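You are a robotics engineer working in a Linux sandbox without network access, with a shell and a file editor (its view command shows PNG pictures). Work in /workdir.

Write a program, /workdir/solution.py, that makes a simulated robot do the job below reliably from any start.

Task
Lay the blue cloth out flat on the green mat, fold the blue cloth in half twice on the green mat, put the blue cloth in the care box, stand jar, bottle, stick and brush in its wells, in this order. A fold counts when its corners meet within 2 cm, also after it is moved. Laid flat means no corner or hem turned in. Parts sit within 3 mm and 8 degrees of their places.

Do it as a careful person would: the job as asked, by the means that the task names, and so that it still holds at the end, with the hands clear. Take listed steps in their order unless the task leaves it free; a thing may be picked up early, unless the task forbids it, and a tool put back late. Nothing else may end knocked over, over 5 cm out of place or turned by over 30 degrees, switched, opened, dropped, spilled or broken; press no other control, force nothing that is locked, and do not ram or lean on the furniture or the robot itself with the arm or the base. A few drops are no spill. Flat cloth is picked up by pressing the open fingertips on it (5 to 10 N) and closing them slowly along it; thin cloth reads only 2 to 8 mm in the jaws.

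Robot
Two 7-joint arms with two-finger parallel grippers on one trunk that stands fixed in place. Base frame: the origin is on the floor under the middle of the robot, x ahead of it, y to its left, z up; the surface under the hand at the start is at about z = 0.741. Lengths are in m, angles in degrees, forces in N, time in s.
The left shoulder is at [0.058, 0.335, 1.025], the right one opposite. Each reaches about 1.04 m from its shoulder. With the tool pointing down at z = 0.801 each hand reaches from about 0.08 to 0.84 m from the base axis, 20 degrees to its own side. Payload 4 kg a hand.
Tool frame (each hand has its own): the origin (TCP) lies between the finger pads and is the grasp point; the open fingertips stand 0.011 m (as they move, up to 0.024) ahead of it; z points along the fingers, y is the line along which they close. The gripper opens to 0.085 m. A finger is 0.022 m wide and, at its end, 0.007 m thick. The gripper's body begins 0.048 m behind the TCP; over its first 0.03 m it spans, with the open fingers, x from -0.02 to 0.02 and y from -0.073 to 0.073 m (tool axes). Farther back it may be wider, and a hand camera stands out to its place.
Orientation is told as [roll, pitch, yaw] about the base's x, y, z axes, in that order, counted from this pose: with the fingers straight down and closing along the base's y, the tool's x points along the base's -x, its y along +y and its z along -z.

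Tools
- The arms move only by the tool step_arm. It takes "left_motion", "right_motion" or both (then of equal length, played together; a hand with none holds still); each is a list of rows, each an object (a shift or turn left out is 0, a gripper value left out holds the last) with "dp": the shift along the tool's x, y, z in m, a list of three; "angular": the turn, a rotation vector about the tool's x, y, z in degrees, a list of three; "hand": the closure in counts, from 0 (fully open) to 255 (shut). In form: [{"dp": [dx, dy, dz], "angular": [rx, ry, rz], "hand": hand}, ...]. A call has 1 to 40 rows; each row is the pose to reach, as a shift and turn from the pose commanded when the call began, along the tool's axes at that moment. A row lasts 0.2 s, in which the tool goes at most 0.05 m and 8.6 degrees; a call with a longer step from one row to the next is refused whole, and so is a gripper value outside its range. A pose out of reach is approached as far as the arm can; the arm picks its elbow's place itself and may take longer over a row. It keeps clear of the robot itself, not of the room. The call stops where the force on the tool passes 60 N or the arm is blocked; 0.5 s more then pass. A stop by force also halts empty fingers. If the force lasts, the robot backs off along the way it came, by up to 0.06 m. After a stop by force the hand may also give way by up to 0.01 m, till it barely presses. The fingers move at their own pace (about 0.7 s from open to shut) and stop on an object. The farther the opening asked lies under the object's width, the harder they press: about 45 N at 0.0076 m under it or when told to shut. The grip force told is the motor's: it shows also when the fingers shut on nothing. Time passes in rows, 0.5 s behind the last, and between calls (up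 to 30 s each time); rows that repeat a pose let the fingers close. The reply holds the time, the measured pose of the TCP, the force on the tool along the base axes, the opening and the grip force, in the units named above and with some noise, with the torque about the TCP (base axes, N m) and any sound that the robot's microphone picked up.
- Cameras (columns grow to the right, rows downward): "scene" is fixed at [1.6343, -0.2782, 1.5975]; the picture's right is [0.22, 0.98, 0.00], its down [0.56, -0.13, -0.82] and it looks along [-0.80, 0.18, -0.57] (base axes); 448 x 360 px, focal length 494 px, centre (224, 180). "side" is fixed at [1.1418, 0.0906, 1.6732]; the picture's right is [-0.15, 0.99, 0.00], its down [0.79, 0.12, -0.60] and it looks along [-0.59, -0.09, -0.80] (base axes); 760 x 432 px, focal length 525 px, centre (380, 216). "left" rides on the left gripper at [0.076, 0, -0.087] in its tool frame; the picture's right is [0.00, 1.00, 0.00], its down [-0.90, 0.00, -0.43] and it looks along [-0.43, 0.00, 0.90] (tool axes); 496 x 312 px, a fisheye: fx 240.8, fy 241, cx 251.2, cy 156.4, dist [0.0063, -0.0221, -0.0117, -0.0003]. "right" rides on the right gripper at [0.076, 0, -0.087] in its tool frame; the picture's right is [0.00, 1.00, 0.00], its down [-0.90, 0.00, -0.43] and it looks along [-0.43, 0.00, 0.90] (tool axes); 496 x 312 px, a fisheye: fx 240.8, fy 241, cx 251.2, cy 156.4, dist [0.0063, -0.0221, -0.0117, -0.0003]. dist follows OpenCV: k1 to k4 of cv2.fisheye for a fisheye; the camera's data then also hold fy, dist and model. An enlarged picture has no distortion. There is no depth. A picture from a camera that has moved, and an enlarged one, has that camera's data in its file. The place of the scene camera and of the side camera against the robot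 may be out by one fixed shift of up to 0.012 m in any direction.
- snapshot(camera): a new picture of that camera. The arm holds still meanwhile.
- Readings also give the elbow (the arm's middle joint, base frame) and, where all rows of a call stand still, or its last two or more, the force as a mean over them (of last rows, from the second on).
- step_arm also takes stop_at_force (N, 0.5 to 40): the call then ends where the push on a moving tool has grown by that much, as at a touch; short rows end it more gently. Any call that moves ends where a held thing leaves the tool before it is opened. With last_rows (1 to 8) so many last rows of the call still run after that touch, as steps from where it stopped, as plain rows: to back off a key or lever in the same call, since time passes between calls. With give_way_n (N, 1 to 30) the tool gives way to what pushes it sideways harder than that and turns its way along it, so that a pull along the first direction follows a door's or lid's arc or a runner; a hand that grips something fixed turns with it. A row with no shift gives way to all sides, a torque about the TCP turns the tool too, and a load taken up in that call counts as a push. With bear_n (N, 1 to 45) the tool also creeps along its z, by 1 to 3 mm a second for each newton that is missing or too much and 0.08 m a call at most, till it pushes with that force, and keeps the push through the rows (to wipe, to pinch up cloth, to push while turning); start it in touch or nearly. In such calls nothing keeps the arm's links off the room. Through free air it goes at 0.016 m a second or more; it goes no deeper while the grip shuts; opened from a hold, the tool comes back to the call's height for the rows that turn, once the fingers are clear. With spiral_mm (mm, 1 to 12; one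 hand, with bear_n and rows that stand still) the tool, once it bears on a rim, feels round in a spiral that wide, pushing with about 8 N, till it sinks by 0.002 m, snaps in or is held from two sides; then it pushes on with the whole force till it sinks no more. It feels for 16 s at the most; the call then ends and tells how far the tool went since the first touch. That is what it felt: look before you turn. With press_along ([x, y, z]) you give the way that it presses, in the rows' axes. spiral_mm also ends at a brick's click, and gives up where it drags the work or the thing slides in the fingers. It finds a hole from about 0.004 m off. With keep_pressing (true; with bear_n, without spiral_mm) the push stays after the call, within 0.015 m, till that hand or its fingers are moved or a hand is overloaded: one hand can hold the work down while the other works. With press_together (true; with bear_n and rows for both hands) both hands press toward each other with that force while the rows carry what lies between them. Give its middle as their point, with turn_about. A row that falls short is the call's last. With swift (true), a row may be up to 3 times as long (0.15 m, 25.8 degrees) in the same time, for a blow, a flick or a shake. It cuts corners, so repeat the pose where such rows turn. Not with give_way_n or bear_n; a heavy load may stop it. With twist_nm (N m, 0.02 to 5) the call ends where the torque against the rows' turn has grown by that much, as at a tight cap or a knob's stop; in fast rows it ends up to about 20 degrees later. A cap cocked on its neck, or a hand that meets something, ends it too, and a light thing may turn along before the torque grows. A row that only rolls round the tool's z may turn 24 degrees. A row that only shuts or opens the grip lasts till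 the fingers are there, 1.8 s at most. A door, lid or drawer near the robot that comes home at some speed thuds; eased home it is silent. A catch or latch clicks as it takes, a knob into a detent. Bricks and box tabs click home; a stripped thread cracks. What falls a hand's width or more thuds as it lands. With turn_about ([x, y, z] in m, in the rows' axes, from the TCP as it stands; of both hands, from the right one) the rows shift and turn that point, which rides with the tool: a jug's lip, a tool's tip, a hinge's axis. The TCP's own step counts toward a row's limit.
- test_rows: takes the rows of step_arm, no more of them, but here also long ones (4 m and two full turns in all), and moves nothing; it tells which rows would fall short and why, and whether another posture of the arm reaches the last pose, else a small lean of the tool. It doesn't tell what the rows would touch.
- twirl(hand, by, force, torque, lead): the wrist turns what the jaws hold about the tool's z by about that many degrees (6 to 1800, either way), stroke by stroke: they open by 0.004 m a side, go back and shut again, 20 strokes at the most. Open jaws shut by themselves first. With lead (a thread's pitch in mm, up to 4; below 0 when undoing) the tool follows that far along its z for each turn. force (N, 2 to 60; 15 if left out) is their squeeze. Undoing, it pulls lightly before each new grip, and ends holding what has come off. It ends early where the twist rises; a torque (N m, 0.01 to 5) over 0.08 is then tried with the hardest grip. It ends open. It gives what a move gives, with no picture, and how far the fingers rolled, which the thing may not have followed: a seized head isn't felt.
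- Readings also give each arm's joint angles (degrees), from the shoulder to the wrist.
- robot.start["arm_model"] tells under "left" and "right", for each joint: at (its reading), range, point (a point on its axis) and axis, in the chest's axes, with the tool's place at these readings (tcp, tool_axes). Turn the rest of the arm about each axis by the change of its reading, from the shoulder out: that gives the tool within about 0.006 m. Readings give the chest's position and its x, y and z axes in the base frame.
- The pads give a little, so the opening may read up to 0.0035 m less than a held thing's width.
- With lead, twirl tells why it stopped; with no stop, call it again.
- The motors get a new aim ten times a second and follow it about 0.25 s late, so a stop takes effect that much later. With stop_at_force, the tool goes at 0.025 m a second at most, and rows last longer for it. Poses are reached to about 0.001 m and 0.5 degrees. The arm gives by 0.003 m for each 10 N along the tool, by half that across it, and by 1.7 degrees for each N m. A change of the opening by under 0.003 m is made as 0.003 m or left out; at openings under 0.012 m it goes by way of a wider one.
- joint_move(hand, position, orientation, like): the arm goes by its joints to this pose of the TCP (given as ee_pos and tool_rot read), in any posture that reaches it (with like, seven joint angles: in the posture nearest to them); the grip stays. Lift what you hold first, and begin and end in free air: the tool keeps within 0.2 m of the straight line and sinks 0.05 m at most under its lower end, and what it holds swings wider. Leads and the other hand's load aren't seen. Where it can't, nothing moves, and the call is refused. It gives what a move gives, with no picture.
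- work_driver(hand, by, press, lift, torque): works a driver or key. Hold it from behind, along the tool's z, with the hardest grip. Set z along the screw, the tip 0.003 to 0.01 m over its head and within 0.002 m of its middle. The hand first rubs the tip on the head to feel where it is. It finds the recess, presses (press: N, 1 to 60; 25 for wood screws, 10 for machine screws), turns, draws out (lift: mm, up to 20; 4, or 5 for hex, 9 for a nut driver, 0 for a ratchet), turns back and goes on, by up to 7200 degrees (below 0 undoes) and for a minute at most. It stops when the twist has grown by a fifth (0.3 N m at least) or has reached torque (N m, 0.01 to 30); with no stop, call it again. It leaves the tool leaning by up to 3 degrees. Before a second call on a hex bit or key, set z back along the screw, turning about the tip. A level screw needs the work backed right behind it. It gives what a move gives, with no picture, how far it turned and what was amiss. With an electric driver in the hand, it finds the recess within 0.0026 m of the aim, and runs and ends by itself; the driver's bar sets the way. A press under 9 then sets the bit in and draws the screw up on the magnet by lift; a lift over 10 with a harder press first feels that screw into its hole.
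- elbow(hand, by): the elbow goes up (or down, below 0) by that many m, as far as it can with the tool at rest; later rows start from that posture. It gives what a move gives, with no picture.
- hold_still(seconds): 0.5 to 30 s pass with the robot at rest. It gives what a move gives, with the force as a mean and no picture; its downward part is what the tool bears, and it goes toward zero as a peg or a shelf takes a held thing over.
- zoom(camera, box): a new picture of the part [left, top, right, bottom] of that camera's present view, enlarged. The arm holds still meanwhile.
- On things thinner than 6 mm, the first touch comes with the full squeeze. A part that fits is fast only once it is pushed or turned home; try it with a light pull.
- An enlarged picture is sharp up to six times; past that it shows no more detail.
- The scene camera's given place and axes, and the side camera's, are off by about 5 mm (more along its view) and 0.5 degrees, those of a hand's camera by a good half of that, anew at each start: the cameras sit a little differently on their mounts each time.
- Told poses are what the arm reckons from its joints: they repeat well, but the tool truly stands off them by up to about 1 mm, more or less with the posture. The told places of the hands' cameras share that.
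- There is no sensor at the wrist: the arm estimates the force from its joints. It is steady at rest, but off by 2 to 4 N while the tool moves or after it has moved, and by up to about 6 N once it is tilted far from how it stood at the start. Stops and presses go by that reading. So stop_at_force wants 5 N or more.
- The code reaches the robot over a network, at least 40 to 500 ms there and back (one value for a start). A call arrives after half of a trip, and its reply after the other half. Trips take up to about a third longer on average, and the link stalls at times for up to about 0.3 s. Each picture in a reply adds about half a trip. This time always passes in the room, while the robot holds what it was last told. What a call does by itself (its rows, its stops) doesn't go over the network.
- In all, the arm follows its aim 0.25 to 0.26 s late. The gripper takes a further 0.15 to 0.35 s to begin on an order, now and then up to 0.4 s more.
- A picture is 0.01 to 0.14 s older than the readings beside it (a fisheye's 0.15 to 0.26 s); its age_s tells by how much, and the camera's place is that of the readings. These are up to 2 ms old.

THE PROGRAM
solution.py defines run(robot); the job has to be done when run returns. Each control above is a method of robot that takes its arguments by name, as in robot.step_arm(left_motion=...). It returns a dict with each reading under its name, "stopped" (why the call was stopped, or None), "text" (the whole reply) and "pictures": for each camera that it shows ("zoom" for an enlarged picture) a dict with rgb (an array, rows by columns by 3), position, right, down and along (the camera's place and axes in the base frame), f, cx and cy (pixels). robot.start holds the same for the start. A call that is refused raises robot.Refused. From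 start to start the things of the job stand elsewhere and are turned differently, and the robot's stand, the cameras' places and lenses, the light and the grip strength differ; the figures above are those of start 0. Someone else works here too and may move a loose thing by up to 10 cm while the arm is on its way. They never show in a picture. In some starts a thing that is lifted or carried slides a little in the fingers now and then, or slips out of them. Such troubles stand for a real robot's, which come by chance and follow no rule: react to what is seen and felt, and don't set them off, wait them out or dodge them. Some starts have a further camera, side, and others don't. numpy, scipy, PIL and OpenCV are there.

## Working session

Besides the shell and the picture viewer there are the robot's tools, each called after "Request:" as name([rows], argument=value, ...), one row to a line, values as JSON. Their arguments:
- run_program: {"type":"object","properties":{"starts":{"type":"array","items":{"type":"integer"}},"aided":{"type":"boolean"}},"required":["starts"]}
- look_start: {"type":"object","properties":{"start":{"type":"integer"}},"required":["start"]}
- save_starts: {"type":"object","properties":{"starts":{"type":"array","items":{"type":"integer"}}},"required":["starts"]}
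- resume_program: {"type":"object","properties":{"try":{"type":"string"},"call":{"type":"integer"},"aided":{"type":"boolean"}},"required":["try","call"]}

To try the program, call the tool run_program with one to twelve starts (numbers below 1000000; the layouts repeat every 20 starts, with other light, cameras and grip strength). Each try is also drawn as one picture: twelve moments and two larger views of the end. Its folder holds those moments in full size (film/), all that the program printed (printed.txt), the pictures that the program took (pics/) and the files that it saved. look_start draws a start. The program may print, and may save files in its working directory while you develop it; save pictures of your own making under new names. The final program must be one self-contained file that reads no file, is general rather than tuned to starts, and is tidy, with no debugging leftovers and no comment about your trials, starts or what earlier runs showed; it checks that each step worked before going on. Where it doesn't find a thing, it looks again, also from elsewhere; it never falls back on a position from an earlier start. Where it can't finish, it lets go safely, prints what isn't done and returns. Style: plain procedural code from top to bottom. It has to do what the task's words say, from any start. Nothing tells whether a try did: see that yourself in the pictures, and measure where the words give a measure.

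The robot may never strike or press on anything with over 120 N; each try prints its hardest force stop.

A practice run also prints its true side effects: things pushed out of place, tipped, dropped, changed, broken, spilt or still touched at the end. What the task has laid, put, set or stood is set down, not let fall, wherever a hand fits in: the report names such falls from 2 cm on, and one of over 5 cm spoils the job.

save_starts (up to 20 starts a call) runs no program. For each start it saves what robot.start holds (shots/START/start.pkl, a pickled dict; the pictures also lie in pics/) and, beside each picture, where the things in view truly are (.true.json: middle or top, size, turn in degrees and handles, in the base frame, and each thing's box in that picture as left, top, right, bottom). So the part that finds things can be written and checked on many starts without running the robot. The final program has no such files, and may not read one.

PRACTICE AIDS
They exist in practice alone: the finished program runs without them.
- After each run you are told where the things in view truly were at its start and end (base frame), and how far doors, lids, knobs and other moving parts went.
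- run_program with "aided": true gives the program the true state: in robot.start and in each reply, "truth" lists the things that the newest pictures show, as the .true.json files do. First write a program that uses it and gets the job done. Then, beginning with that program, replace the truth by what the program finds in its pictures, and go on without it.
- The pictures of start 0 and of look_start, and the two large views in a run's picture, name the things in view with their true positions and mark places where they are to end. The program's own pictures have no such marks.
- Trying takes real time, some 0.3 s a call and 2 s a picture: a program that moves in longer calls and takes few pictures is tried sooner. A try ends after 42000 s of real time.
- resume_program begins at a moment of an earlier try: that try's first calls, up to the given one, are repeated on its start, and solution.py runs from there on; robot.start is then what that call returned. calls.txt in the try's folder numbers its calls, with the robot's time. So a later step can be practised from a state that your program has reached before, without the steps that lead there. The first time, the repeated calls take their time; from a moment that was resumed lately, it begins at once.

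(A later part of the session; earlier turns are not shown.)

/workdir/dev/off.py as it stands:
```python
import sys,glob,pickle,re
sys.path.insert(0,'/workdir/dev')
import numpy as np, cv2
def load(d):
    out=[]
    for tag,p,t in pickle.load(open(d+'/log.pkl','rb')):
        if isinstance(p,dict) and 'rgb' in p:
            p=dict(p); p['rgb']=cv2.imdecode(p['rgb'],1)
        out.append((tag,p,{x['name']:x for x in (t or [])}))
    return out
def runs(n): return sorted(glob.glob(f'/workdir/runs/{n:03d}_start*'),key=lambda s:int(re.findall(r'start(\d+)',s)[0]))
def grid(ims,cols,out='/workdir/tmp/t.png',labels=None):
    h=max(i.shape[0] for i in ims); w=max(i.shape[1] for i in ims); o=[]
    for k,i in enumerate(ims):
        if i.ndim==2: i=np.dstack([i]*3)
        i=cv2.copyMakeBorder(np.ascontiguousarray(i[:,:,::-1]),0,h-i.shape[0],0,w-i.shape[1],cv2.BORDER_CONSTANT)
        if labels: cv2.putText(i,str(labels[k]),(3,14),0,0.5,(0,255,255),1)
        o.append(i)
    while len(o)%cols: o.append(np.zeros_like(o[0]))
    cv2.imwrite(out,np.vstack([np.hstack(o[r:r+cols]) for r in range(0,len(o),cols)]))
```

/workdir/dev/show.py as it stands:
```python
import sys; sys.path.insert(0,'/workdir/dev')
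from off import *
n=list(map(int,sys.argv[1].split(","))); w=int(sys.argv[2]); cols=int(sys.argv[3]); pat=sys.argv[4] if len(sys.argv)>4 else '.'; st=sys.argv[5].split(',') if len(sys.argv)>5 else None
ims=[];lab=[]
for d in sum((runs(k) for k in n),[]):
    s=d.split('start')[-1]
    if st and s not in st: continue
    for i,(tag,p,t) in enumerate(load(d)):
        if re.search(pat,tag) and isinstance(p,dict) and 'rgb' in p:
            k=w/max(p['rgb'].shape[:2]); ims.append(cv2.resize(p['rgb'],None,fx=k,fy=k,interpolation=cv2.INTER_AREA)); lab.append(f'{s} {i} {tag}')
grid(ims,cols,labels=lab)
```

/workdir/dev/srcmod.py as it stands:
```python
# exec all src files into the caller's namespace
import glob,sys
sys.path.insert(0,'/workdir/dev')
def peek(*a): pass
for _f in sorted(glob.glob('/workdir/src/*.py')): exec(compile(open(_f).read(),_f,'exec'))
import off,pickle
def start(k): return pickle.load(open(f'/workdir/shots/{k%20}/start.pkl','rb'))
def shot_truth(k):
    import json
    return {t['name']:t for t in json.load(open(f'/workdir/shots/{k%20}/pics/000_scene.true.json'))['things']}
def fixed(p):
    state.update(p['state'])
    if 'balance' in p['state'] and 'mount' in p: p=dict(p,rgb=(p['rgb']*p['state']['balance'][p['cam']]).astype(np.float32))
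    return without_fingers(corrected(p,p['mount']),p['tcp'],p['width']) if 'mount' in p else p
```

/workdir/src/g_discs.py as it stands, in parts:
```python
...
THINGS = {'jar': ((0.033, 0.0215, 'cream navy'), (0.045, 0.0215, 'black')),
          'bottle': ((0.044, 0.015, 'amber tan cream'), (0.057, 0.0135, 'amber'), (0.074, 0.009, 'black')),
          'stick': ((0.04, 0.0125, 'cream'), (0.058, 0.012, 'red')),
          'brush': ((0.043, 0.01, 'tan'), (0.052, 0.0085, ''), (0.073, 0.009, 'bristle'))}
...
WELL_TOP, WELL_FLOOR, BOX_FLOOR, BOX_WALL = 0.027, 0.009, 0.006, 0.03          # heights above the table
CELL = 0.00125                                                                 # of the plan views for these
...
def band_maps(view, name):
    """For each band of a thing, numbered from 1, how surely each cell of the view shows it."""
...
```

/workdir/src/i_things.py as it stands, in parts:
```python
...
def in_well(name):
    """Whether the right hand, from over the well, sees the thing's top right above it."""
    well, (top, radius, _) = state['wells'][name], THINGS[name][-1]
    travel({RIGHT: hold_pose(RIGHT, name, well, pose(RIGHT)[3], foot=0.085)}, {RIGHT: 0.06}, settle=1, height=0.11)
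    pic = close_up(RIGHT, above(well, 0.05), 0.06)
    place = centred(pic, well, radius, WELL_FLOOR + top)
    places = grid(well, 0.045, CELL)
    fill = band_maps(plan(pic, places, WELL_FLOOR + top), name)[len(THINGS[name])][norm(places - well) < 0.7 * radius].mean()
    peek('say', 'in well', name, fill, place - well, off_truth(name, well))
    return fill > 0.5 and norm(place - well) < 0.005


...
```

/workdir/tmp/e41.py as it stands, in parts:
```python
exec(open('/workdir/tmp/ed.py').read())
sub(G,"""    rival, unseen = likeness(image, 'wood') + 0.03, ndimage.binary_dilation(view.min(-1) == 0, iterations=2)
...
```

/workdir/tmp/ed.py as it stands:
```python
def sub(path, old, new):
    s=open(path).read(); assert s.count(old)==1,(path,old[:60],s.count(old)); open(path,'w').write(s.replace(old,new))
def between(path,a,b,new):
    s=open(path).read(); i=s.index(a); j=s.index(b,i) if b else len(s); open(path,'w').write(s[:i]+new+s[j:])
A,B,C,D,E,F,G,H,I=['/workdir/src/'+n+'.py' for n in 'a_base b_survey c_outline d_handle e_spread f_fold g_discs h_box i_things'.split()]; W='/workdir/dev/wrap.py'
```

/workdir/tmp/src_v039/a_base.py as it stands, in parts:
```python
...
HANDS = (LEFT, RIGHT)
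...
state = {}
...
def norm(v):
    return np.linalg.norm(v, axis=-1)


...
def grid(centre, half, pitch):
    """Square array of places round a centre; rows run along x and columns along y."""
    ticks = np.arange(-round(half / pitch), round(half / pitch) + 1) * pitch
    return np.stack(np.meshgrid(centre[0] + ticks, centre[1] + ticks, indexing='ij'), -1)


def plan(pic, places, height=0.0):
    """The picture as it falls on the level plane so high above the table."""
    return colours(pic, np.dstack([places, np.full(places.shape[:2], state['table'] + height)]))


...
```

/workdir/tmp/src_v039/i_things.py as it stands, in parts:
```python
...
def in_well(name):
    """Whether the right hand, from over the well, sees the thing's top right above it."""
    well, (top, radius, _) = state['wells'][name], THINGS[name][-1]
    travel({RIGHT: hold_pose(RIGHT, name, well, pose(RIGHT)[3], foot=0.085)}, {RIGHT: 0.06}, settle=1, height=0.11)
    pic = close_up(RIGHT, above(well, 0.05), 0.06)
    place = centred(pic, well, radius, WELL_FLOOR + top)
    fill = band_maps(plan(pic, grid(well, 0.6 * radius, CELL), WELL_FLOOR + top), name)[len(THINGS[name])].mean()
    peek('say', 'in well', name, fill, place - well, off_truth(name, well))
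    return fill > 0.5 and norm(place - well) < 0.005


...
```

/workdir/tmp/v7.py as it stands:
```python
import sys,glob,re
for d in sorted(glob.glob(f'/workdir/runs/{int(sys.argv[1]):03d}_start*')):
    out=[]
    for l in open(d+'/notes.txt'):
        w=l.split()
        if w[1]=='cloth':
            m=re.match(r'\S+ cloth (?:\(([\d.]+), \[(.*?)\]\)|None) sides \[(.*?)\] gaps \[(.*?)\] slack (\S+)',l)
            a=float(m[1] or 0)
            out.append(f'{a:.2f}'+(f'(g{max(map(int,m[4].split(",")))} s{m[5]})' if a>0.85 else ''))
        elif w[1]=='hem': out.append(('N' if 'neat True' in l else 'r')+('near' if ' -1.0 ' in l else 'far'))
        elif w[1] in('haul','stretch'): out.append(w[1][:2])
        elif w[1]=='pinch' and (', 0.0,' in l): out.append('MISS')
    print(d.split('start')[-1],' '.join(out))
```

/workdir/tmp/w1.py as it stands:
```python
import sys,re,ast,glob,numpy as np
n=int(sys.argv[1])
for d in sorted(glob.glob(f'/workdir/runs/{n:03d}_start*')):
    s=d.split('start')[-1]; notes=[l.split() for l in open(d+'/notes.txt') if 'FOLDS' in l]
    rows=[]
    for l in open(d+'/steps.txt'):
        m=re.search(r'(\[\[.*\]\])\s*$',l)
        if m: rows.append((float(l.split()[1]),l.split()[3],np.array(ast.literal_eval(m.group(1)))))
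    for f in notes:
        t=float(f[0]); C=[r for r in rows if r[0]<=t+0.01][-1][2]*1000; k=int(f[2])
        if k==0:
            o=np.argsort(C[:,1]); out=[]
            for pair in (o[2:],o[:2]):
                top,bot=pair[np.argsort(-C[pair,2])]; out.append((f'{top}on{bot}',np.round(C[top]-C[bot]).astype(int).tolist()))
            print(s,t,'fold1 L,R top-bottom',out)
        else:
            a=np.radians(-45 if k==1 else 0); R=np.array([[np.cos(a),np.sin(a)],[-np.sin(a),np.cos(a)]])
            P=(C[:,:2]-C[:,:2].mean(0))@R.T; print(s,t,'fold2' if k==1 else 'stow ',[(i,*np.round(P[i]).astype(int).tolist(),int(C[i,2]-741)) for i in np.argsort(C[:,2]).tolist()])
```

Request:
run_program(starts=[44,46,47,49,51,52,53,55,56,57,58,59], aided=true)

```text
start 44: the program ran to its end; ended at 469 s after 230 calls; force stops 0; side effects: none; picture: runs/043_start44/film.png
truly, at the start (base frame, m): blue cloth middle [0.75, 0.194, 0.758], its own corners [[0.632, 0.23, 0.741], [0.715, 0.162, 0.741], [0.896, 0.226, 0.741], [0.72, 0.146, 0.741]], 27% lying open; green mat top [0.61, -0.1, 0.741], turned -90.0 degrees; care box top [0.615, -0.445, 0.746], turned -90.0 degrees; polish jar middle [0.516, 0.341, 0.763], turned 37.0 degrees; dip bottle middle [0.445, 0.187, 0.777], turned -8.0 degrees; rouge stick middle [0.426, 0.27, 0.769], turned -152.0 degrees; dusting brush middle [0.559, 0.205, 0.777], turned 16.0 degrees; walnut care box middle [0.58, -0.445, 0.755], turned -90.0 degrees
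truly, at the end (base frame, m): blue cloth middle [0.607, -0.432, 0.75], its own corners [[0.678, -0.346, 0.755], [0.665, -0.38, 0.75], [0.672, -0.346, 0.747], [0.673, -0.346, 0.748]], 27% lying open; green mat top [0.61, -0.1, 0.741], turned -90.0 degrees; care box top [0.615, -0.445, 0.746], turned -90.0 degrees; polish jar middle [0.477, -0.374, 0.773], turned 38.0 degrees; dip bottle middle [0.445, 0.187, 0.777], turned -8.0 degrees; rouge stick middle [0.426, 0.27, 0.769], turned -152.0 degrees; dusting brush middle [0.559, 0.205, 0.777], turned 16.0 degrees; walnut care box middle [0.58, -0.445, 0.755], turned -90.0 degrees
  ! 126.8 spread_fingers/lift stopped in row 4 (left hand): the held thing left the tool; the comman 
  ! 159.6 spread_fingers/lift stopped in row 3 (right hand): the held thing left the tool; the comma 
Stopped: the jar could not be stood in its well. Not in the box: jar, bottle, stick, brush.
done [] wall (0.186, 282.9)

start 46: the program ran to its end; ended at 631 s after 324 calls; force stops 0; side effects: none; picture: runs/043_start46/film.png
truly, at the start (base frame, m): blue cloth middle [0.674, 0.183, 0.755], its own corners [[0.549, 0.17, 0.743], [0.65, 0.178, 0.741], [0.818, 0.254, 0.741], [0.642, 0.12, 0.741]], 27% lying open; green mat top [0.56, -0.1, 0.741], turned -90.0 degrees; care box top [0.565, -0.445, 0.746], turned -90.0 degrees; polish jar middle [0.378, 0.197, 0.763], turned -167.0 degrees; dip bottle middle [0.388, 0.259, 0.777], turned -66.0 degrees; rouge stick middle [0.548, 0.151, 0.769], turned 75.0 degrees; dusting brush middle [0.593, 0.341, 0.777], turned 109.0 degrees; walnut care box middle [0.53, -0.445, 0.755], turned -90.0 degrees
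truly, at the end (base frame, m): blue cloth middle [0.565, -0.441, 0.749], its own corners [[0.638, -0.363, 0.751], [0.635, -0.365, 0.749], [0.638, -0.363, 0.748], [0.635, -0.368, 0.747]], 27% lying open; green mat top [0.56, -0.1, 0.741], turned -90.0 degrees; care box top [0.565, -0.445, 0.746], turned -90.0 degrees; polish jar middle [0.426, -0.373, 0.773], turned -167.0 degrees; dip bottle middle [0.388, 0.259, 0.777], turned -66.0 degrees; rouge stick middle [0.548, 0.151, 0.769], turned 75.0 degrees; dusting brush middle [0.593, 0.341, 0.777], turned 109.0 degrees; walnut care box middle [0.53, -0.445, 0.755], turned -90.0 degrees
Stopped: the jar could not be stood in its well. Not in the box: jar, bottle, stick, brush.
done [] wall (0.172, 468.6)

start 47: the program ran to its end; ended at 517 s after 264 calls; force stops 0; side effects: none; picture: runs/043_start47/film.png
truly, at the start (base frame, m): blue cloth middle [0.707, 0.236, 0.76], its own corners [[0.594, 0.257, 0.741], [0.676, 0.227, 0.74], [0.841, 0.278, 0.741], [0.679, 0.177, 0.741]], 24% lying open; green mat top [0.61, -0.05, 0.741], turned -90.0 degrees; care box top [0.615, -0.395, 0.746], turned -90.0 degrees; polish jar middle [0.455, 0.283, 0.763], turned -108.0 degrees; dip bottle middle [0.606, 0.359, 0.777], turned -47.0 degrees; rouge stick middle [0.669, 0.375, 0.769], turned -21.0 degrees; dusting brush middle [0.575, 0.298, 0.777], turned 87.0 degrees
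truly, at the end (base frame, m): blue cloth middle [0.62, -0.393, 0.749], its own corners [[0.695, -0.313, 0.75], [0.678, -0.327, 0.75], [0.698, -0.322, 0.747], [0.697, -0.317, 0.749]], 27% lying open; green mat top [0.61, -0.05, 0.741], turned -90.0 degrees; care box top [0.616, -0.395, 0.746], turned -90.0 degrees; polish jar middle [0.477, -0.322, 0.773], turned -106.0 degrees; dip bottle middle [0.606, 0.359, 0.777], turned -47.0 degrees; rouge stick middle [0.669, 0.375, 0.769], turned -21.0 degrees; dusting brush middle [0.575, 0.298, 0.777], turned 87.0 degrees; walnut care box middle [0.58, -0.395, 0.755], turned -90.0 degrees
  ! 361.9 set_down/bring stopped in row 9 (left hand): the held thing left the tool; the comman 
Stopped: the jar could not be stood in its well. Not in the box: jar, bottle, stick, brush.
done [] wall (0.184, 304.0)

start 49: the program ran to its end; ended at 921 s after 504 calls; force stops 0; side effects: none; picture: runs/043_start49/film.png
truly, at the start (base frame, m): blue cloth middle [0.734, 0.141, 0.758], its own corners [[0.625, 0.186, 0.741], [0.713, 0.167, 0.74], [0.871, 0.123, 0.741], [0.707, 0.061, 0.743]], 24% lying open; green mat top [0.61, -0.15, 0.741], turned -90.0 degrees; care box top [0.615, -0.495, 0.746], turned -90.0 degrees; polish jar middle [0.52, 0.123, 0.763], turned -129.0 degrees; dip bottle middle [0.481, 0.258, 0.777], turned 50.0 degrees; rouge stick middle [0.434, 0.146, 0.769], turned 85.0 degrees; dusting brush middle [0.629, 0.244, 0.777], turned 178.0 degrees; walnut care box middle [0.58, -0.495, 0.755], turned -90.0 degrees
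truly, at the end (base frame, m): blue cloth middle [0.654, -0.455, 0.75], its own corners [[0.734, -0.393, 0.748], [0.729, -0.379, 0.748], [0.737, -0.378, 0.747], [0.707, -0.383, 0.747]], 26% lying open; green mat top [0.61, -0.15, 0.741], turned -90.0 degrees; care box top [0.653, -0.467, 0.746], turned -90.0 degrees; polish jar middle [0.514, -0.394, 0.773], turned -131.0 degrees; dip bottle middle [0.488, -0.165, 0.779], turned 60.0 degrees; rouge stick middle [0.434, 0.146, 0.769], turned 85.0 degrees; dusting brush middle [0.629, 0.244, 0.777], turned 178.0 degrees; walnut care box middle [0.618, -0.467, 0.755], turned -90.0 degrees
  ! 138.1 spread_fingers/lift stopped in row 3 (right hand): the held thing left the tool; the comma 
  ! 227.3 pinch/lift stopped in row 2 (left hand): the held thing left the tool; the comman 
  ! 243.1 knead/bear stopped in row 4 (left hand): the held thing left the tool; the comman 
  ! 427.8 spread_fingers/lift stopped in row 4 (left hand): the held thing left the tool; the comman 
Stopped: the bottle could not be stood in its well. Not in the box: bottle, stick, brush.
done ['jar'] wall (0.224, 630.6)

start 51: the program ran to its end; ended at 504 s after 256 calls; force stops 0; side effects: none; picture: runs/043_start51/film.png
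truly, at the start (base frame, m): blue cloth middle [0.699, 0.183, 0.76], its own corners [[0.586, 0.22, 0.741], [0.677, 0.184, 0.741], [0.845, 0.2, 0.741], [0.656, 0.139, 0.743]], 25% lying open; green mat top [0.56, -0.05, 0.741], turned -90.0 degrees; care box top [0.565, -0.395, 0.746], turned -90.0 degrees; polish jar middle [0.408, 0.33, 0.763], turned 129.0 degrees; dip bottle middle [0.427, 0.212, 0.777], turned 164.0 degrees; rouge stick middle [0.569, 0.233, 0.769], turned -92.0 degrees; dusting brush middle [0.404, 0.267, 0.777], turned 176.0 degrees; walnut care box middle [0.53, -0.395, 0.755], turned -90.0 degrees
truly, at the end (base frame, m): blue cloth middle [0.567, -0.391, 0.749], its own corners [[0.648, -0.316, 0.751], [0.641, -0.319, 0.751], [0.64, -0.32, 0.747], [0.641, -0.319, 0.748]], 27% lying open; green mat top [0.56, -0.05, 0.741], turned -90.0 degrees; care box top [0.565, -0.395, 0.746], turned -90.0 degrees; polish jar middle [0.427, -0.323, 0.773], turned 130.0 degrees; dip bottle middle [0.427, 0.212, 0.777], turned 164.0 degrees; rouge stick middle [0.569, 0.233, 0.769], turned -92.0 degrees; dusting brush middle [0.404, 0.267, 0.777], turned 176.0 degrees; walnut care box middle [0.53, -0.395, 0.755], turned -90.0 degrees
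  ! 148.8 spread_fingers/lift stopped in row 4 (right hand): the held thing left the tool; the comma 
  ! 164.8 spread_fingers/lift stopped in row 3 (right hand): the held thing left the tool; the comma 
  ! 185.9 spread_fingers/lift stopped in row 4 (left hand): the held thing left the tool; the comman 
Stopped: the jar could not be stood in its well. Not in the box: jar, bottle, stick, brush.
done [] wall (0.185, 274.4)

start 52: the program ran to its end; ended at 458 s after 205 calls; force stops 0; side effects: none; picture: runs/043_start52/film.png
truly, at the start (base frame, m): blue cloth middle [0.713, 0.323, 0.759], its own corners [[0.598, 0.373, 0.741], [0.691, 0.337, 0.74], [0.861, 0.322, 0.741], [0.672, 0.295, 0.741]], 27% lying open; green mat top [0.61, 0.0, 0.741], turned -90.0 degrees; care box top [0.615, -0.345, 0.746], turned -90.0 degrees; polish jar middle [0.488, 0.265, 0.763], turned -58.0 degrees; dip bottle middle [0.478, 0.441, 0.777], turned 162.0 degrees; rouge stick middle [0.429, 0.347, 0.769], turned -129.0 degrees; dusting brush middle [0.505, 0.332, 0.777], turned -176.0 degrees; walnut care box middle [0.58, -0.345, 0.755], turned -90.0 degrees
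truly, at the end (base frame, m): blue cloth middle [0.579, 0.002, 0.746], its own corners [[0.445, 0.157, 0.742], [0.685, 0.148, 0.745], [0.675, -0.156, 0.742], [0.462, -0.142, 0.748]], 74% lying open; green mat top [0.61, 0.0, 0.741], turned -90.0 degrees; care box top [0.615, -0.345, 0.746], turned -90.0 degrees; polish jar middle [0.488, 0.265, 0.763], turned -58.0 degrees; dip bottle middle [0.478, 0.441, 0.777], turned 162.0 degrees; rouge stick middle [0.429, 0.347, 0.769], turned -129.0 degrees; dusting brush middle [0.505, 0.332, 0.777], turned -176.0 degrees; walnut care box middle [0.58, -0.345, 0.755], turned -90.0 degrees
  ! 112.0 pinch/lift stopped in row 2 (left hand): the held thing left the tool; the comman 
  ! 226.6 spread_fingers/lift stopped in row 3 (left hand): the held thing left the tool; the comman 
  ! 262.9 spread_fingers/lift stopped in row 4 (right hand): the held thing left the tool; the comma 
  ! 356.6 spread_fingers/lift stopped in row 4 (left hand): the held thing left the tool; the comman 
  ! 411.0 spread_fingers/lift stopped in row 3 (right hand): the held thing left the tool; the comma 
Stopped: the cloth could not be laid flat. Not in the box: blue cloth, jar, bottle, stick, brush.
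done [] wall (0.205, 36.4)

start 53: the program ran to its end; ended at 622 s after 312 calls; force stops 0; side effects: none; picture: runs/043_start53/film.png
truly, at the start (base frame, m): blue cloth middle [0.749, 0.252, 0.758], its own corners [[0.657, 0.335, 0.748], [0.724, 0.258, 0.74], [0.906, 0.21, 0.741], [0.673, 0.228, 0.744]], 30% lying open; green mat top [0.61, 0.0, 0.741], turned -90.0 degrees; care box top [0.615, -0.345, 0.746], turned -90.0 degrees; polish jar middle [0.689, 0.389, 0.763], turned -101.0 degrees; dip bottle middle [0.574, 0.256, 0.777], turned 81.0 degrees; rouge stick middle [0.492, 0.294, 0.769], turned -165.0 degrees; dusting brush middle [0.452, 0.439, 0.777], turned 69.0 degrees; walnut care box middle [0.58, -0.345, 0.755], turned -90.0 degrees
truly, at the end (base frame, m): blue cloth middle [0.611, -0.337, 0.749], its own corners [[0.688, -0.257, 0.748], [0.677, -0.264, 0.749], [0.681, -0.264, 0.747], [0.68, -0.26, 0.747]], 26% lying open; green mat top [0.61, 0.0, 0.741], turned -90.0 degrees; care box top [0.615, -0.345, 0.746], turned -90.0 degrees; polish jar middle [0.477, -0.273, 0.773], turned -98.0 degrees; dip bottle middle [0.574, 0.256, 0.777], turned 81.0 degrees; rouge stick middle [0.492, 0.294, 0.769], turned -165.0 degrees; dusting brush middle [0.452, 0.439, 0.777], turned 69.0 degrees; walnut care box middle [0.58, -0.345, 0.755], turned -90.0 degrees
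  ! 194.1 spread_fingers/lift stopped in row 4 (right hand): the held thing left the tool; the comma 
  ! 209.2 pinch/lift stopped in row 2 (right hand): the held thing left the tool; the comma 
  ! 284.4 spread_fingers/lift stopped in row 3 (right hand): the held thing left the tool; the comma 
  ! 424.1 set_down/bring stopped in row 5 (left hand): the held thing left the tool; the comman 
Stopped: the jar could not be stood in its well. Not in the box: jar, bottle, stick, brush.
done [] wall (0.138, 368.8)

start 55: the program ran to its end; ended at 514 s after 230 calls; force stops 0; side effects: none; picture: runs/043_start55/film.png
truly, at the start (base frame, m): blue cloth middle [0.669, 0.289, 0.757], its own corners [[0.546, 0.298, 0.741], [0.644, 0.286, 0.741], [0.816, 0.35, 0.741], [0.64, 0.222, 0.741]], 27% lying open; green mat top [0.51, 0.0, 0.741], turned -90.0 degrees; care box top [0.515, -0.345, 0.746], turned -90.0 degrees; polish jar middle [0.366, 0.422, 0.763], turned 30.0 degrees; dip bottle middle [0.473, 0.307, 0.777], turned -124.0 degrees; rouge stick middle [0.308, 0.346, 0.769], turned -153.0 degrees; dusting brush middle [0.321, 0.244, 0.777], turned -41.0 degrees; walnut care box middle [0.48, -0.345, 0.755], turned -90.0 degrees
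truly, at the end (base frame, m): blue cloth middle [0.519, -0.339, 0.749], its own corners [[0.599, -0.264, 0.75], [0.592, -0.275, 0.751], [0.593, -0.269, 0.747], [0.595, -0.265, 0.748]], 27% lying open; green mat top [0.51, 0.0, 0.741], turned -90.0 degrees; care box top [0.515, -0.345, 0.746], turned -90.0 degrees; polish jar middle [0.376, -0.274, 0.773], turned 29.0 degrees; dip bottle middle [0.473, 0.307, 0.777], turned -124.0 degrees; rouge stick middle [0.308, 0.346, 0.769], turned -153.0 degrees; dusting brush middle [0.321, 0.244, 0.777], turned -41.0 degrees; walnut care box middle [0.48, -0.345, 0.755], turned -90.0 degrees
  ! 392.2 reach_over/look_round None ['row 3 (row 3: joint 5, 7 at its end (1 is at the shoulder); short by 0.025 m and 2.0 degrees)']
Stopped: the jar could not be stood in its well. Not in the box: jar, bottle, stick, brush.
done [] wall (0.131, 262.0)

start 56: the program ran to its end; ended at 463 s after 248 calls; force stops 0; side effects: none; picture: runs/043_start56/film.png
truly, at the start (base frame, m): blue cloth middle [0.63, 0.254, 0.762], its own corners [[0.535, 0.315, 0.741], [0.631, 0.268, 0.741], [0.769, 0.227, 0.741], [0.576, 0.26, 0.768]], 21% lying open; green mat top [0.51, -0.05, 0.741], turned -90.0 degrees; care box top [0.515, -0.395, 0.746], turned -90.0 degrees; polish jar middle [0.454, 0.294, 0.763], turned -1.0 degrees; dip bottle middle [0.498, 0.218, 0.777], turned 175.0 degrees; rouge stick middle [0.495, 0.349, 0.769], turned 155.0 degrees; dusting brush middle [0.365, 0.316, 0.777], turned 23.0 degrees; walnut care box middle [0.48, -0.395, 0.755], turned -90.0 degrees
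truly, at the end (base frame, m): blue cloth middle [0.517, -0.391, 0.749], its own corners [[0.597, -0.317, 0.747], [0.584, -0.321, 0.752], [0.593, -0.321, 0.747], [0.592, -0.318, 0.747]], 27% lying open; green mat top [0.51, -0.05, 0.741], turned -90.0 degrees; care box top [0.515, -0.395, 0.746], turned -90.0 degrees; polish jar middle [0.377, -0.323, 0.773], turned -3.0 degrees; dip bottle middle [0.498, 0.218, 0.777], turned 175.0 degrees; rouge stick middle [0.495, 0.349, 0.769], turned 155.0 degrees; dusting brush middle [0.365, 0.316, 0.777], turned 23.0 degrees; walnut care box middle [0.48, -0.395, 0.755], turned -90.0 degrees
  ! 146.7 spread_fingers/lift stopped in row 3 (right hand): the held thing left the tool; the comma 
Stopped: the jar could not be stood in its well. Not in the box: jar, bottle, stick, brush.
done [] wall (0.199, 262.8)

start 57: the program ran to its end; ended at 456 s after 249 calls; force stops 0; side effects: none; picture: runs/043_start57/film.png
truly, at the start (base frame, m): blue cloth middle [0.613, 0.265, 0.759], its own corners [[0.501, 0.291, 0.741], [0.598, 0.26, 0.741], [0.76, 0.239, 0.741], [0.581, 0.205, 0.742]], 25% lying open; green mat top [0.51, 0.0, 0.741], turned -90.0 degrees; care box top [0.515, -0.345, 0.746], turned -90.0 degrees; polish jar middle [0.437, 0.299, 0.763], turned 124.0 degrees; dip bottle middle [0.368, 0.442, 0.777], turned 24.0 degrees; rouge stick middle [0.33, 0.316, 0.769], turned -4.0 degrees; dusting brush middle [0.459, 0.394, 0.777], turned 49.0 degrees; walnut care box middle [0.48, -0.345, 0.755], turned -90.0 degrees
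truly, at the end (base frame, m): blue cloth middle [0.517, -0.339, 0.749], its own corners [[0.594, -0.261, 0.752], [0.586, -0.277, 0.75], [0.595, -0.267, 0.747], [0.594, -0.264, 0.748]], 27% lying open; green mat top [0.51, 0.0, 0.741], turned -90.0 degrees; care box top [0.515, -0.341, 0.746], turned -91.0 degrees; polish jar middle [0.378, -0.267, 0.773], turned 118.0 degrees; dip bottle middle [0.368, 0.442, 0.777], turned 24.0 degrees; rouge stick middle [0.33, 0.316, 0.769], turned -4.0 degrees; dusting brush middle [0.459, 0.394, 0.777], turned 49.0 degrees; walnut care box middle [0.48, -0.34, 0.755], turned -91.0 degrees
  ! 134.3 spread_fingers/lift stopped in row 3 (left hand): the held thing left the tool; the comman 
  ! 220.2 fold_twice/slip_off stopped in row 2 (left hand): the arm was blocked (arm near the robot' 
  ! 270.6 stand_in_well/reach_over None ['row 23 (row 23: joint 5, 7 at its end (1 is at the shoulder); short by 0.003 m and 7.0 degrees)']
Stopped: the jar could not be stood in its well. Not in the box: jar, bottle, stick, brush.
done [] wall (0.126, 214.8)

start 58: the program ran to its end; ended at 435 s after 242 calls; force stops 0; side effects: none; picture: runs/043_start58/film.png
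truly, at the start (base frame, m): blue cloth middle [0.674, 0.253, 0.756], its own corners [[0.553, 0.274, 0.741], [0.65, 0.244, 0.741], [0.796, 0.306, 0.741], [0.668, 0.153, 0.741]], 27% lying open; green mat top [0.56, -0.1, 0.741], turned -90.0 degrees; care box top [0.565, -0.445, 0.746], turned -90.0 degrees; polish jar middle [0.523, 0.321, 0.763], turned 146.0 degrees; dip bottle middle [0.53, 0.16, 0.777], turned 143.0 degrees; rouge stick middle [0.449, 0.273, 0.769], turned 174.0 degrees; dusting brush middle [0.38, 0.194, 0.777], turned -115.0 degrees
truly, at the end (base frame, m): blue cloth middle [0.574, -0.441, 0.749], its own corners [[0.652, -0.365, 0.758], [0.648, -0.39, 0.752], [0.648, -0.367, 0.747], [0.649, -0.368, 0.747]], 27% lying open; green mat top [0.56, -0.1, 0.741], turned -90.0 degrees; care box top [0.565, -0.446, 0.746], turned -90.0 degrees; polish jar middle [0.426, -0.375, 0.773], turned 147.0 degrees; dip bottle middle [0.53, 0.16, 0.777], turned 143.0 degrees; rouge stick middle [0.449, 0.273, 0.769], turned 174.0 degrees; dusting brush middle [0.38, 0.194, 0.777], turned -115.0 degrees; walnut care box middle [0.53, -0.446, 0.755], turned -90.0 degrees
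Stopped: the jar could not be stood in its well. Not in the box: jar, bottle, stick, brush.
done [] wall (0.176, 270.6)

start 59: the program ran to its end; ended at 559 s after 293 calls; force stops 0; side effects: none; picture: runs/043_start59/film.png
truly, at the start (base frame, m): blue cloth middle [0.799, 0.238, 0.756], its own corners [[0.698, 0.295, 0.741], [0.78, 0.246, 0.741], [0.955, 0.207, 0.741], [0.766, 0.155, 0.743]], 25% lying open; green mat top [0.66, 0.0, 0.741], turned -90.0 degrees; care box top [0.665, -0.345, 0.746], turned -90.0 degrees; polish jar middle [0.554, 0.43, 0.763], turned -158.0 degrees; dip bottle middle [0.68, 0.409, 0.777], turned 107.0 degrees; rouge stick middle [0.649, 0.263, 0.769], turned 64.0 degrees; dusting brush middle [0.485, 0.46, 0.777], turned -1.0 degrees; walnut care box middle [0.63, -0.345, 0.755], turned -90.0 degrees
truly, at the end (base frame, m): blue cloth middle [0.667, -0.341, 0.749], its own corners [[0.741, -0.267, 0.749], [0.738, -0.27, 0.75], [0.741, -0.271, 0.747], [0.742, -0.266, 0.748]], 27% lying open; green mat top [0.66, 0.0, 0.741], turned -90.0 degrees; care box top [0.665, -0.345, 0.746], turned -90.0 degrees; polish jar middle [0.526, -0.272, 0.773], turned -158.0 degrees; dip bottle middle [0.68, 0.409, 0.777], turned 107.0 degrees; rouge stick middle [0.649, 0.263, 0.769], turned 64.0 degrees; dusting brush middle [0.485, 0.46, 0.777], turned -1.0 degrees; walnut care box middle [0.63, -0.345, 0.755], turned -90.0 degrees
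  ! 161.5 spread_fingers/lift stopped in row 4 (left hand): the held thing left the tool; the comman 
  ! 263.2 spread_fingers/lift stopped in row 3 (left hand): the held thing left the tool; the comman 
Stopped: the jar could not be stood in its well. Not in the box: jar, bottle, stick, brush.
done [] wall (0.159, 355.1)
```

```bash
cd /workdir; cat > tmp/e42.py <<'EOF'
exec(open('/workdir/tmp/ed.py').read())
sub(I,"""    fill = band_maps(plan(pic, grid(well, 0.6 * radius, CELL), WELL_FLOOR + top), name)[len(THINGS[name])].mean()
""","""    places = grid(well, 0.045, CELL)
    fill = band_maps(plan(pic, places, WELL_FLOOR + top), name)[len(THINGS[name])][norm(places - well) < 0.7 * radius].mean()
""")
EOF
python3 tmp/e42.py; cat > tmp/w6.py <<'EOF'
import sys,re; sys.path.insert(0,'/workdir/dev')
from srcmod import *
NAMES={'jar':'polish jar','bottle':'dip bottle','stick':'rouge stick','brush':'dusting brush'}
R={}
for n in map(int,sys.argv[1:]):
  for d in off.runs(n):
    for i,(tag,p,T) in enumerate(off.load(d)):
        if not(isinstance(p,dict) and 'rgb' in p and tag.endswith('/in_well')): continue
        p['state'].setdefault('balance',{h:1 for h in HANDS}); pic=fixed(p)
        for name in THINGS:
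            well=state['wells'][name]
            if norm(well-p['tcp'][:2])>0.065: continue
            top,radius,_=THINGS[name][-1]; places=grid(well,0.045,CELL)
            fill=band_maps(plan(pic,places,WELL_FLOOR+top),name)[len(THINGS[name])][norm(places-well)<0.7*radius].mean()
            t=T.get(NAMES[name]); isin=t is not None and norm(np.array(t['centre'][:2])-well)<0.005
            if norm(well-p['tcp'][:2])<0.02 or not isin: R.setdefault((name,bool(isin)),[]).append(round(float(fill),2))
for k in sorted(R): print(k,sorted(R[k]))
EOF
python3 tmp/w6.py 22 39 43; python3 tmp/w1.py 43; python3 tmp/v7.py 43; grep -hE "shear|nip" runs/043_start*/notes.txt | awk '{printf "%s %s; ",$2,$3}'
```

```text
('bottle', False) [0.0, 0.0, 0.01, 0.01, 0.01, 0.3, 0.3, 0.3, 0.3, 0.3, 0.3, 0.3, 0.3, 0.3, 0.3, 0.3, 0.3, 0.3, 0.3, 0.3, 0.3, 0.3, 0.3, 0.3, 0.3, 0.3, 0.3, 0.3, 0.3]
('bottle', True) [0.94, 0.94, 0.94, 0.94, 0.94, 0.95, 0.95, 0.95, 0.96, 0.96, 0.96, 0.96, 0.96, 0.96, 0.97, 0.97]
('brush', False) [0.06, 0.08, 0.09, 0.1, 0.1, 0.1, 0.13, 0.15, 0.16, 0.18, 0.2, 0.2, 0.22, 0.24]
('brush', True) [0.91, 0.92, 0.94, 0.95, 0.95, 0.95]
('jar', False) [0.15, 0.16, 0.2, 0.96]
('jar', True) [0.96, 0.96, 0.96, 0.96, 0.96, 0.96, 0.96, 0.96, 0.96, 0.96, 0.97, 0.97, 0.97, 0.97, 0.97, 0.97, 0.97, 0.97, 0.97, 0.97, 0.97, 0.97, 0.97]
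('stick', False) [0.0, 0.0, 0.0, 0.0, 0.0, 0.0, 0.0, 0.0, 0.0, 0.0, 0.0, 0.0, 0.0, 0.0, 0.0, 0.0, 0.0, 0.0, 0.0, 0.0, 0.0]
('stick', True) [0.96, 0.96, 0.96, 0.96, 0.96, 0.97, 0.97, 0.97, 0.97, 0.97, 0.97, 0.97]
44 199.1 fold1 L,R top-bottom [('1on0', [-2, -12, 1]), ('2on3', [2, -6, 1])]
44 255.9 fold2 [(3, 4, -2, 1), (2, -1, 1, 1), (1, -13, 4, 3), (0, 10, -3, 3)]
44 286.8 stow  [(2, 0, 8, 6), (3, 1, 8, 7), (1, -7, -26, 9), (0, 6, 8, 14)]
46 194.6 fold1 L,R top-bottom [('0on1', [-27, 26, 3]), ('3on2', [3, 21, 1])]
46 389.0 fold1 L,R top-bottom [('0on1', [2, 9, 2]), ('3on2', [2, 6, 1])]
46 445.5 fold2 [(3, -1, -5, 1), (2, 1, 3, 2), (1, -2, 1, 3), (0, 2, 1, 5)]
46 472.2 stow  [(3, -2, -3, 6), (2, 2, 2, 7), (1, -2, 0, 8), (0, 2, 2, 10)]
47 255.4 fold1 L,R top-bottom [('1on0', [-3, -11, 1]), ('2on3', [-3, -6, 0])]
47 310.9 fold2 [(3, 1, 1, 2), (2, 2, -4, 2), (0, 4, 4, 3), (1, -8, -1, 4)]
47 339.1 stow  [(2, 6, -2, 6), (3, 5, 3, 8), (1, -14, -7, 9), (0, 3, 7, 9)]
49 173.0 fold1 L,R top-bottom [('0on1', [-13, 20, 3]), ('2on3', [-5, -15, 0])]
49 478.6 fold1 L,R top-bottom [('1on0', [-1, -12, 0]), ('3on2', [3, 9, 1])]
49 527.1 fold2 [(3, -22, 4, 1), (1, 6, -3, 2), (2, 12, 2, 2), (0, 4, -2, 3)]
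49 550.9 stow  [(3, -20, 1, 6), (2, 11, 6, 6), (1, 2, 4, 7), (0, 6, -10, 7)]
51 221.6 fold1 L,R top-bottom [('1on0', [2, -6, 0]), ('2on3', [1, -1, 1])]
51 282.0 fold2 [(2, -5, -1, 1), (3, -1, 0, 3), (1, 0, -1, 6), (0, 6, 3, 6)]
51 309.9 stow  [(2, -2, -2, 6), (3, -2, 0, 7), (1, -2, 0, 10), (0, 6, 2, 10)]
53 318.6 fold1 L,R top-bottom [('1on0', [-3, -6, 1]), ('2on3', [1, -7, 1])]
53 375.4 fold2 [(2, -1, -2, 1), (3, -3, 2, 2), (0, 8, 5, 3), (1, -4, -5, 4)]
53 403.3 stow  [(3, -2, 1, 6), (2, 0, -3, 6), (0, 6, 4, 7), (1, -4, -3, 8)]
55 207.4 fold1 L,R top-bottom [('1on0', [-3, -7, 0]), ('2on3', [0, -3, 1])]
55 273.4 fold2 [(2, -4, -3, 1), (3, 0, 2, 2), (1, -2, -4, 5), (0, 6, 4, 5)]
55 304.4 stow  [(2, -2, -1, 6), (3, 0, 3, 7), (0, 4, 4, 9), (1, -3, -7, 10)]
56 217.6 fold1 L,R top-bottom [('1on0', [-5, -5, 2]), ('2on3', [0, -4, 1])]
56 271.2 fold2 [(0, 6, 4, 1), (2, -1, -5, 1), (3, 0, 2, 2), (1, -6, -1, 6)]
56 297.6 stow  [(0, 6, 2, 6), (2, 2, -2, 6), (3, 0, 1, 6), (1, -8, -2, 11)]
57 168.7 fold1 L,R top-bottom [('1on0', [-2, -8, 0]), ('2on3', [0, -5, 1])]
57 231.0 fold2 [(2, 2, -3, 1), (3, 0, 2, 2), (1, -4, -3, 5), (0, 2, 4, 5)]
57 254.1 stow  [(2, 3, 0, 6), (3, 1, 4, 7), (1, -7, -10, 9), (0, 2, 6, 11)]
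58 195.8 fold1 L,R top-bottom [('1on0', [0, -6, 1]), ('2on3', [3, -5, 3])]
58 249.2 fold2 [(3, 2, -1, 1), (2, 0, -1, 1), (1, -8, 1, 7), (0, 6, 1, 11)]
58 274.0 stow  [(3, 0, 4, 6), (2, -2, 6, 6), (1, -2, -18, 11), (0, 4, 8, 17)]
59 309.0 fold1 L,R top-bottom [('1on0', [2, -5, 0]), ('2on3', [-2, -4, 0])]
59 362.2 fold2 [(2, 0, -3, 1), (3, 0, 3, 2), (0, 1, 2, 4), (1, -2, -2, 5)]
59 390.4 stow  [(2, 0, -2, 6), (3, 2, 2, 7), (0, 0, 2, 8), (1, -2, -2, 9)]
44 0.27 ha 0.79 Nfar 0.73 st 0.81 st 0.92(g7 s30) st 0.96(g6 s16) 0.49 0.26 0.27
46 0.27 ha 0.77 Nfar 0.73 st 0.81 st 0.86(g9 s44) st 0.95(g6 s11) 0.52 0.52 Nnear MISS 0.48 Nnear 0.57 Nfar 0.74 st 0.79 st 0.86(g8 s53) st 0.97(g7 s20) st 0.98(g6 s18) st 0.99(g6 s10) 0.53 0.27 0.27
47 0.24 ha 0.80 Nfar 0.75 st 0.84 st 0.96(g8 s20) Nnear 0.71 st 0.78 st 0.88(g10 s45) st 0.97(g7 s10) 0.49 0.27 0.27
49 0.24 ha 0.79 Nfar 0.70 st 0.78 st 0.87(g15 s38) st 0.96(g7 s16) 0.51 0.51 Nnear 0.53 rfar MISS 0.51 Nnear MISS 0.50 Nnear 0.64 st 0.67 st 0.70 st 0.73 st 0.73 Nfar 0.72 st 0.79 st 0.89(g8 s34) st 0.92(g7 s23) st 0.97(g7 s16) 0.50 0.25 0.27
51 0.25 ha 0.79 Nfar 0.72 st 0.79 st 0.87(g7 s57) st 0.91(g13 s59) st 0.96(g11 s33) st 0.97(g6 s10) 0.50 0.27 0.27
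52 0.27 ha 0.64 Nfar MISS 0.64 Nfar 0.62 st 0.73 st 0.78 st 0.80 st 0.88(g30 s60) st 0.89(g32 s56) st 0.88(g30 s60) Nnear 0.64 st 0.69 st 0.75 st 0.83 st 0.85 st 0.86(g34 s51) st 0.86(g33 s48) Nfar
53 0.30 ha 0.64 Nfar MISS 0.64 Nfar 0.63 st 0.72 st 0.81 st 0.90(g14 s39) st 0.91(g16 s35) Nnear MISS 0.88(g29 s40) Nfar 0.76 st 0.88(g10 s47) st 0.96(g6 s17) 0.49 0.27 0.26
55 0.27 ha 0.77 Nfar 0.74 st 0.80 st 0.88(g9 s41) st 0.98(g6 s12) 0.51 0.27 0.27
56 0.21 ha 0.57 Nfar 0.70 st 0.76 st 0.84 st 0.93(g30 s37) st 0.95(g13 s22) st 0.96(g6 s13) 0.51 0.27 0.27
57 0.25 ha 0.74 Nfar 0.73 st 0.80 st 0.88(g9 s39) st 0.99(g5 s8) 0.51 0.27 0.27
58 0.27 ha 0.34 ha 0.80 Nfar 0.72 st 0.80 st 0.87(g9 s53) st 0.98(g10 s10) 0.50 0.27 0.27
59 0.25 ha 0.66 Nfar 0.74 st 0.83 st 0.93(g8 s28) st 0.97(g8 s18) st 0.97(g8 s17) Nnear 0.75 st 0.81 st 0.91(g10 s49) st 0.97(g14 s17) st 0.98(g7 s13) 0.51 0.27 0.27
shear 0.0127; nip 0.0017; shear 0.0069; shear -0.0084; nip 0.004; shear 0.0082; nip 0.0035; shear 0.0107; shear -0.015; nip 0.002; shear -0.0069; nip 0.0035; shear 0.0034; nip 0.0051; shear -0.0004; nip 0.003; shear -0.0051; nip 0.0051; shear 0.0052; nip 0.003; shear -0.0028; nip 0.004; shear 0.0024; nip 0.0043; 
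```

```bash
cd /workdir; python3 dev/show.py 43 300 6 'quarter|^tow|stow_cloth' 44,47,57,58,51,55; for s in 44 58; do grep -E "gather|stow_cloth" runs/043_start$s/steps.txt | tail -6 | sed -E 's/L\[[^]]*\] [0-9.]+ //; s/e-?[0-9.]+ j\[[^]]*\] None//'; done
```

```text
138 271.3 step_arm put_cloth_away/stow_cloth R[0.6162, -0.3092, 0.8417] 0.0017  [[0.68, -0.183, 0.745], [0.663, -0.212, 0.745], [0.673, -0.184, 0.742], [0.673, -0.183, 0.743]]
145 280.1 step_arm put_cloth_away/stow_cloth R[0.6148, -0.5077, 0.7751] 0.0017  [[0.678, -0.346, 0.755], [0.665, -0.381, 0.75], [0.672, -0.346, 0.747], [0.673, -0.346, 0.748]]
147 282.9 step_arm put_cloth_away/stow_cloth R[0.6156, -0.5143, 0.7746] 0.0241  [[0.678, -0.346, 0.755], [0.665, -0.38, 0.75], [0.672, -0.346, 0.747], [0.673, -0.346, 0.748]]
148 284.8 step_arm stow_cloth/lift R[0.6148, -0.514, 0.8558] 0.0241  [[0.678, -0.346, 0.755], [0.665, -0.38, 0.75], [0.672, -0.346, 0.747], [0.673, -0.346, 0.748]]
149 261.6 step_arm put_cloth_away/stow_cloth R[0.5665, -0.3109, 0.8404] 0.0029  [[0.65, -0.204, 0.753], [0.642, -0.229, 0.747], [0.644, -0.206, 0.742], [0.646, -0.207, 0.742]]
156 267.9 step_arm put_cloth_away/stow_cloth R[0.5679, -0.5082, 0.7768] 0.0032  [[0.652, -0.366, 0.757], [0.647, -0.392, 0.751], [0.647, -0.367, 0.747], [0.648, -0.368, 0.747]]
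158 270.6 step_arm put_cloth_away/stow_cloth R[0.5664, -0.5147, 0.7731] 0.0243  [[0.652, -0.365, 0.758], [0.648, -0.39, 0.752], [0.648, -0.367, 0.747], [0.649, -0.368, 0.747]]
159 272.3 step_arm stow_cloth/lift R[0.5666, -0.5156, 0.8538] 0.0243  [[0.653, -0.365, 0.758], [0.648, -0.39, 0.752], [0.648, -0.367, 0.747], [0.649, -0.368, 0.747]]
```

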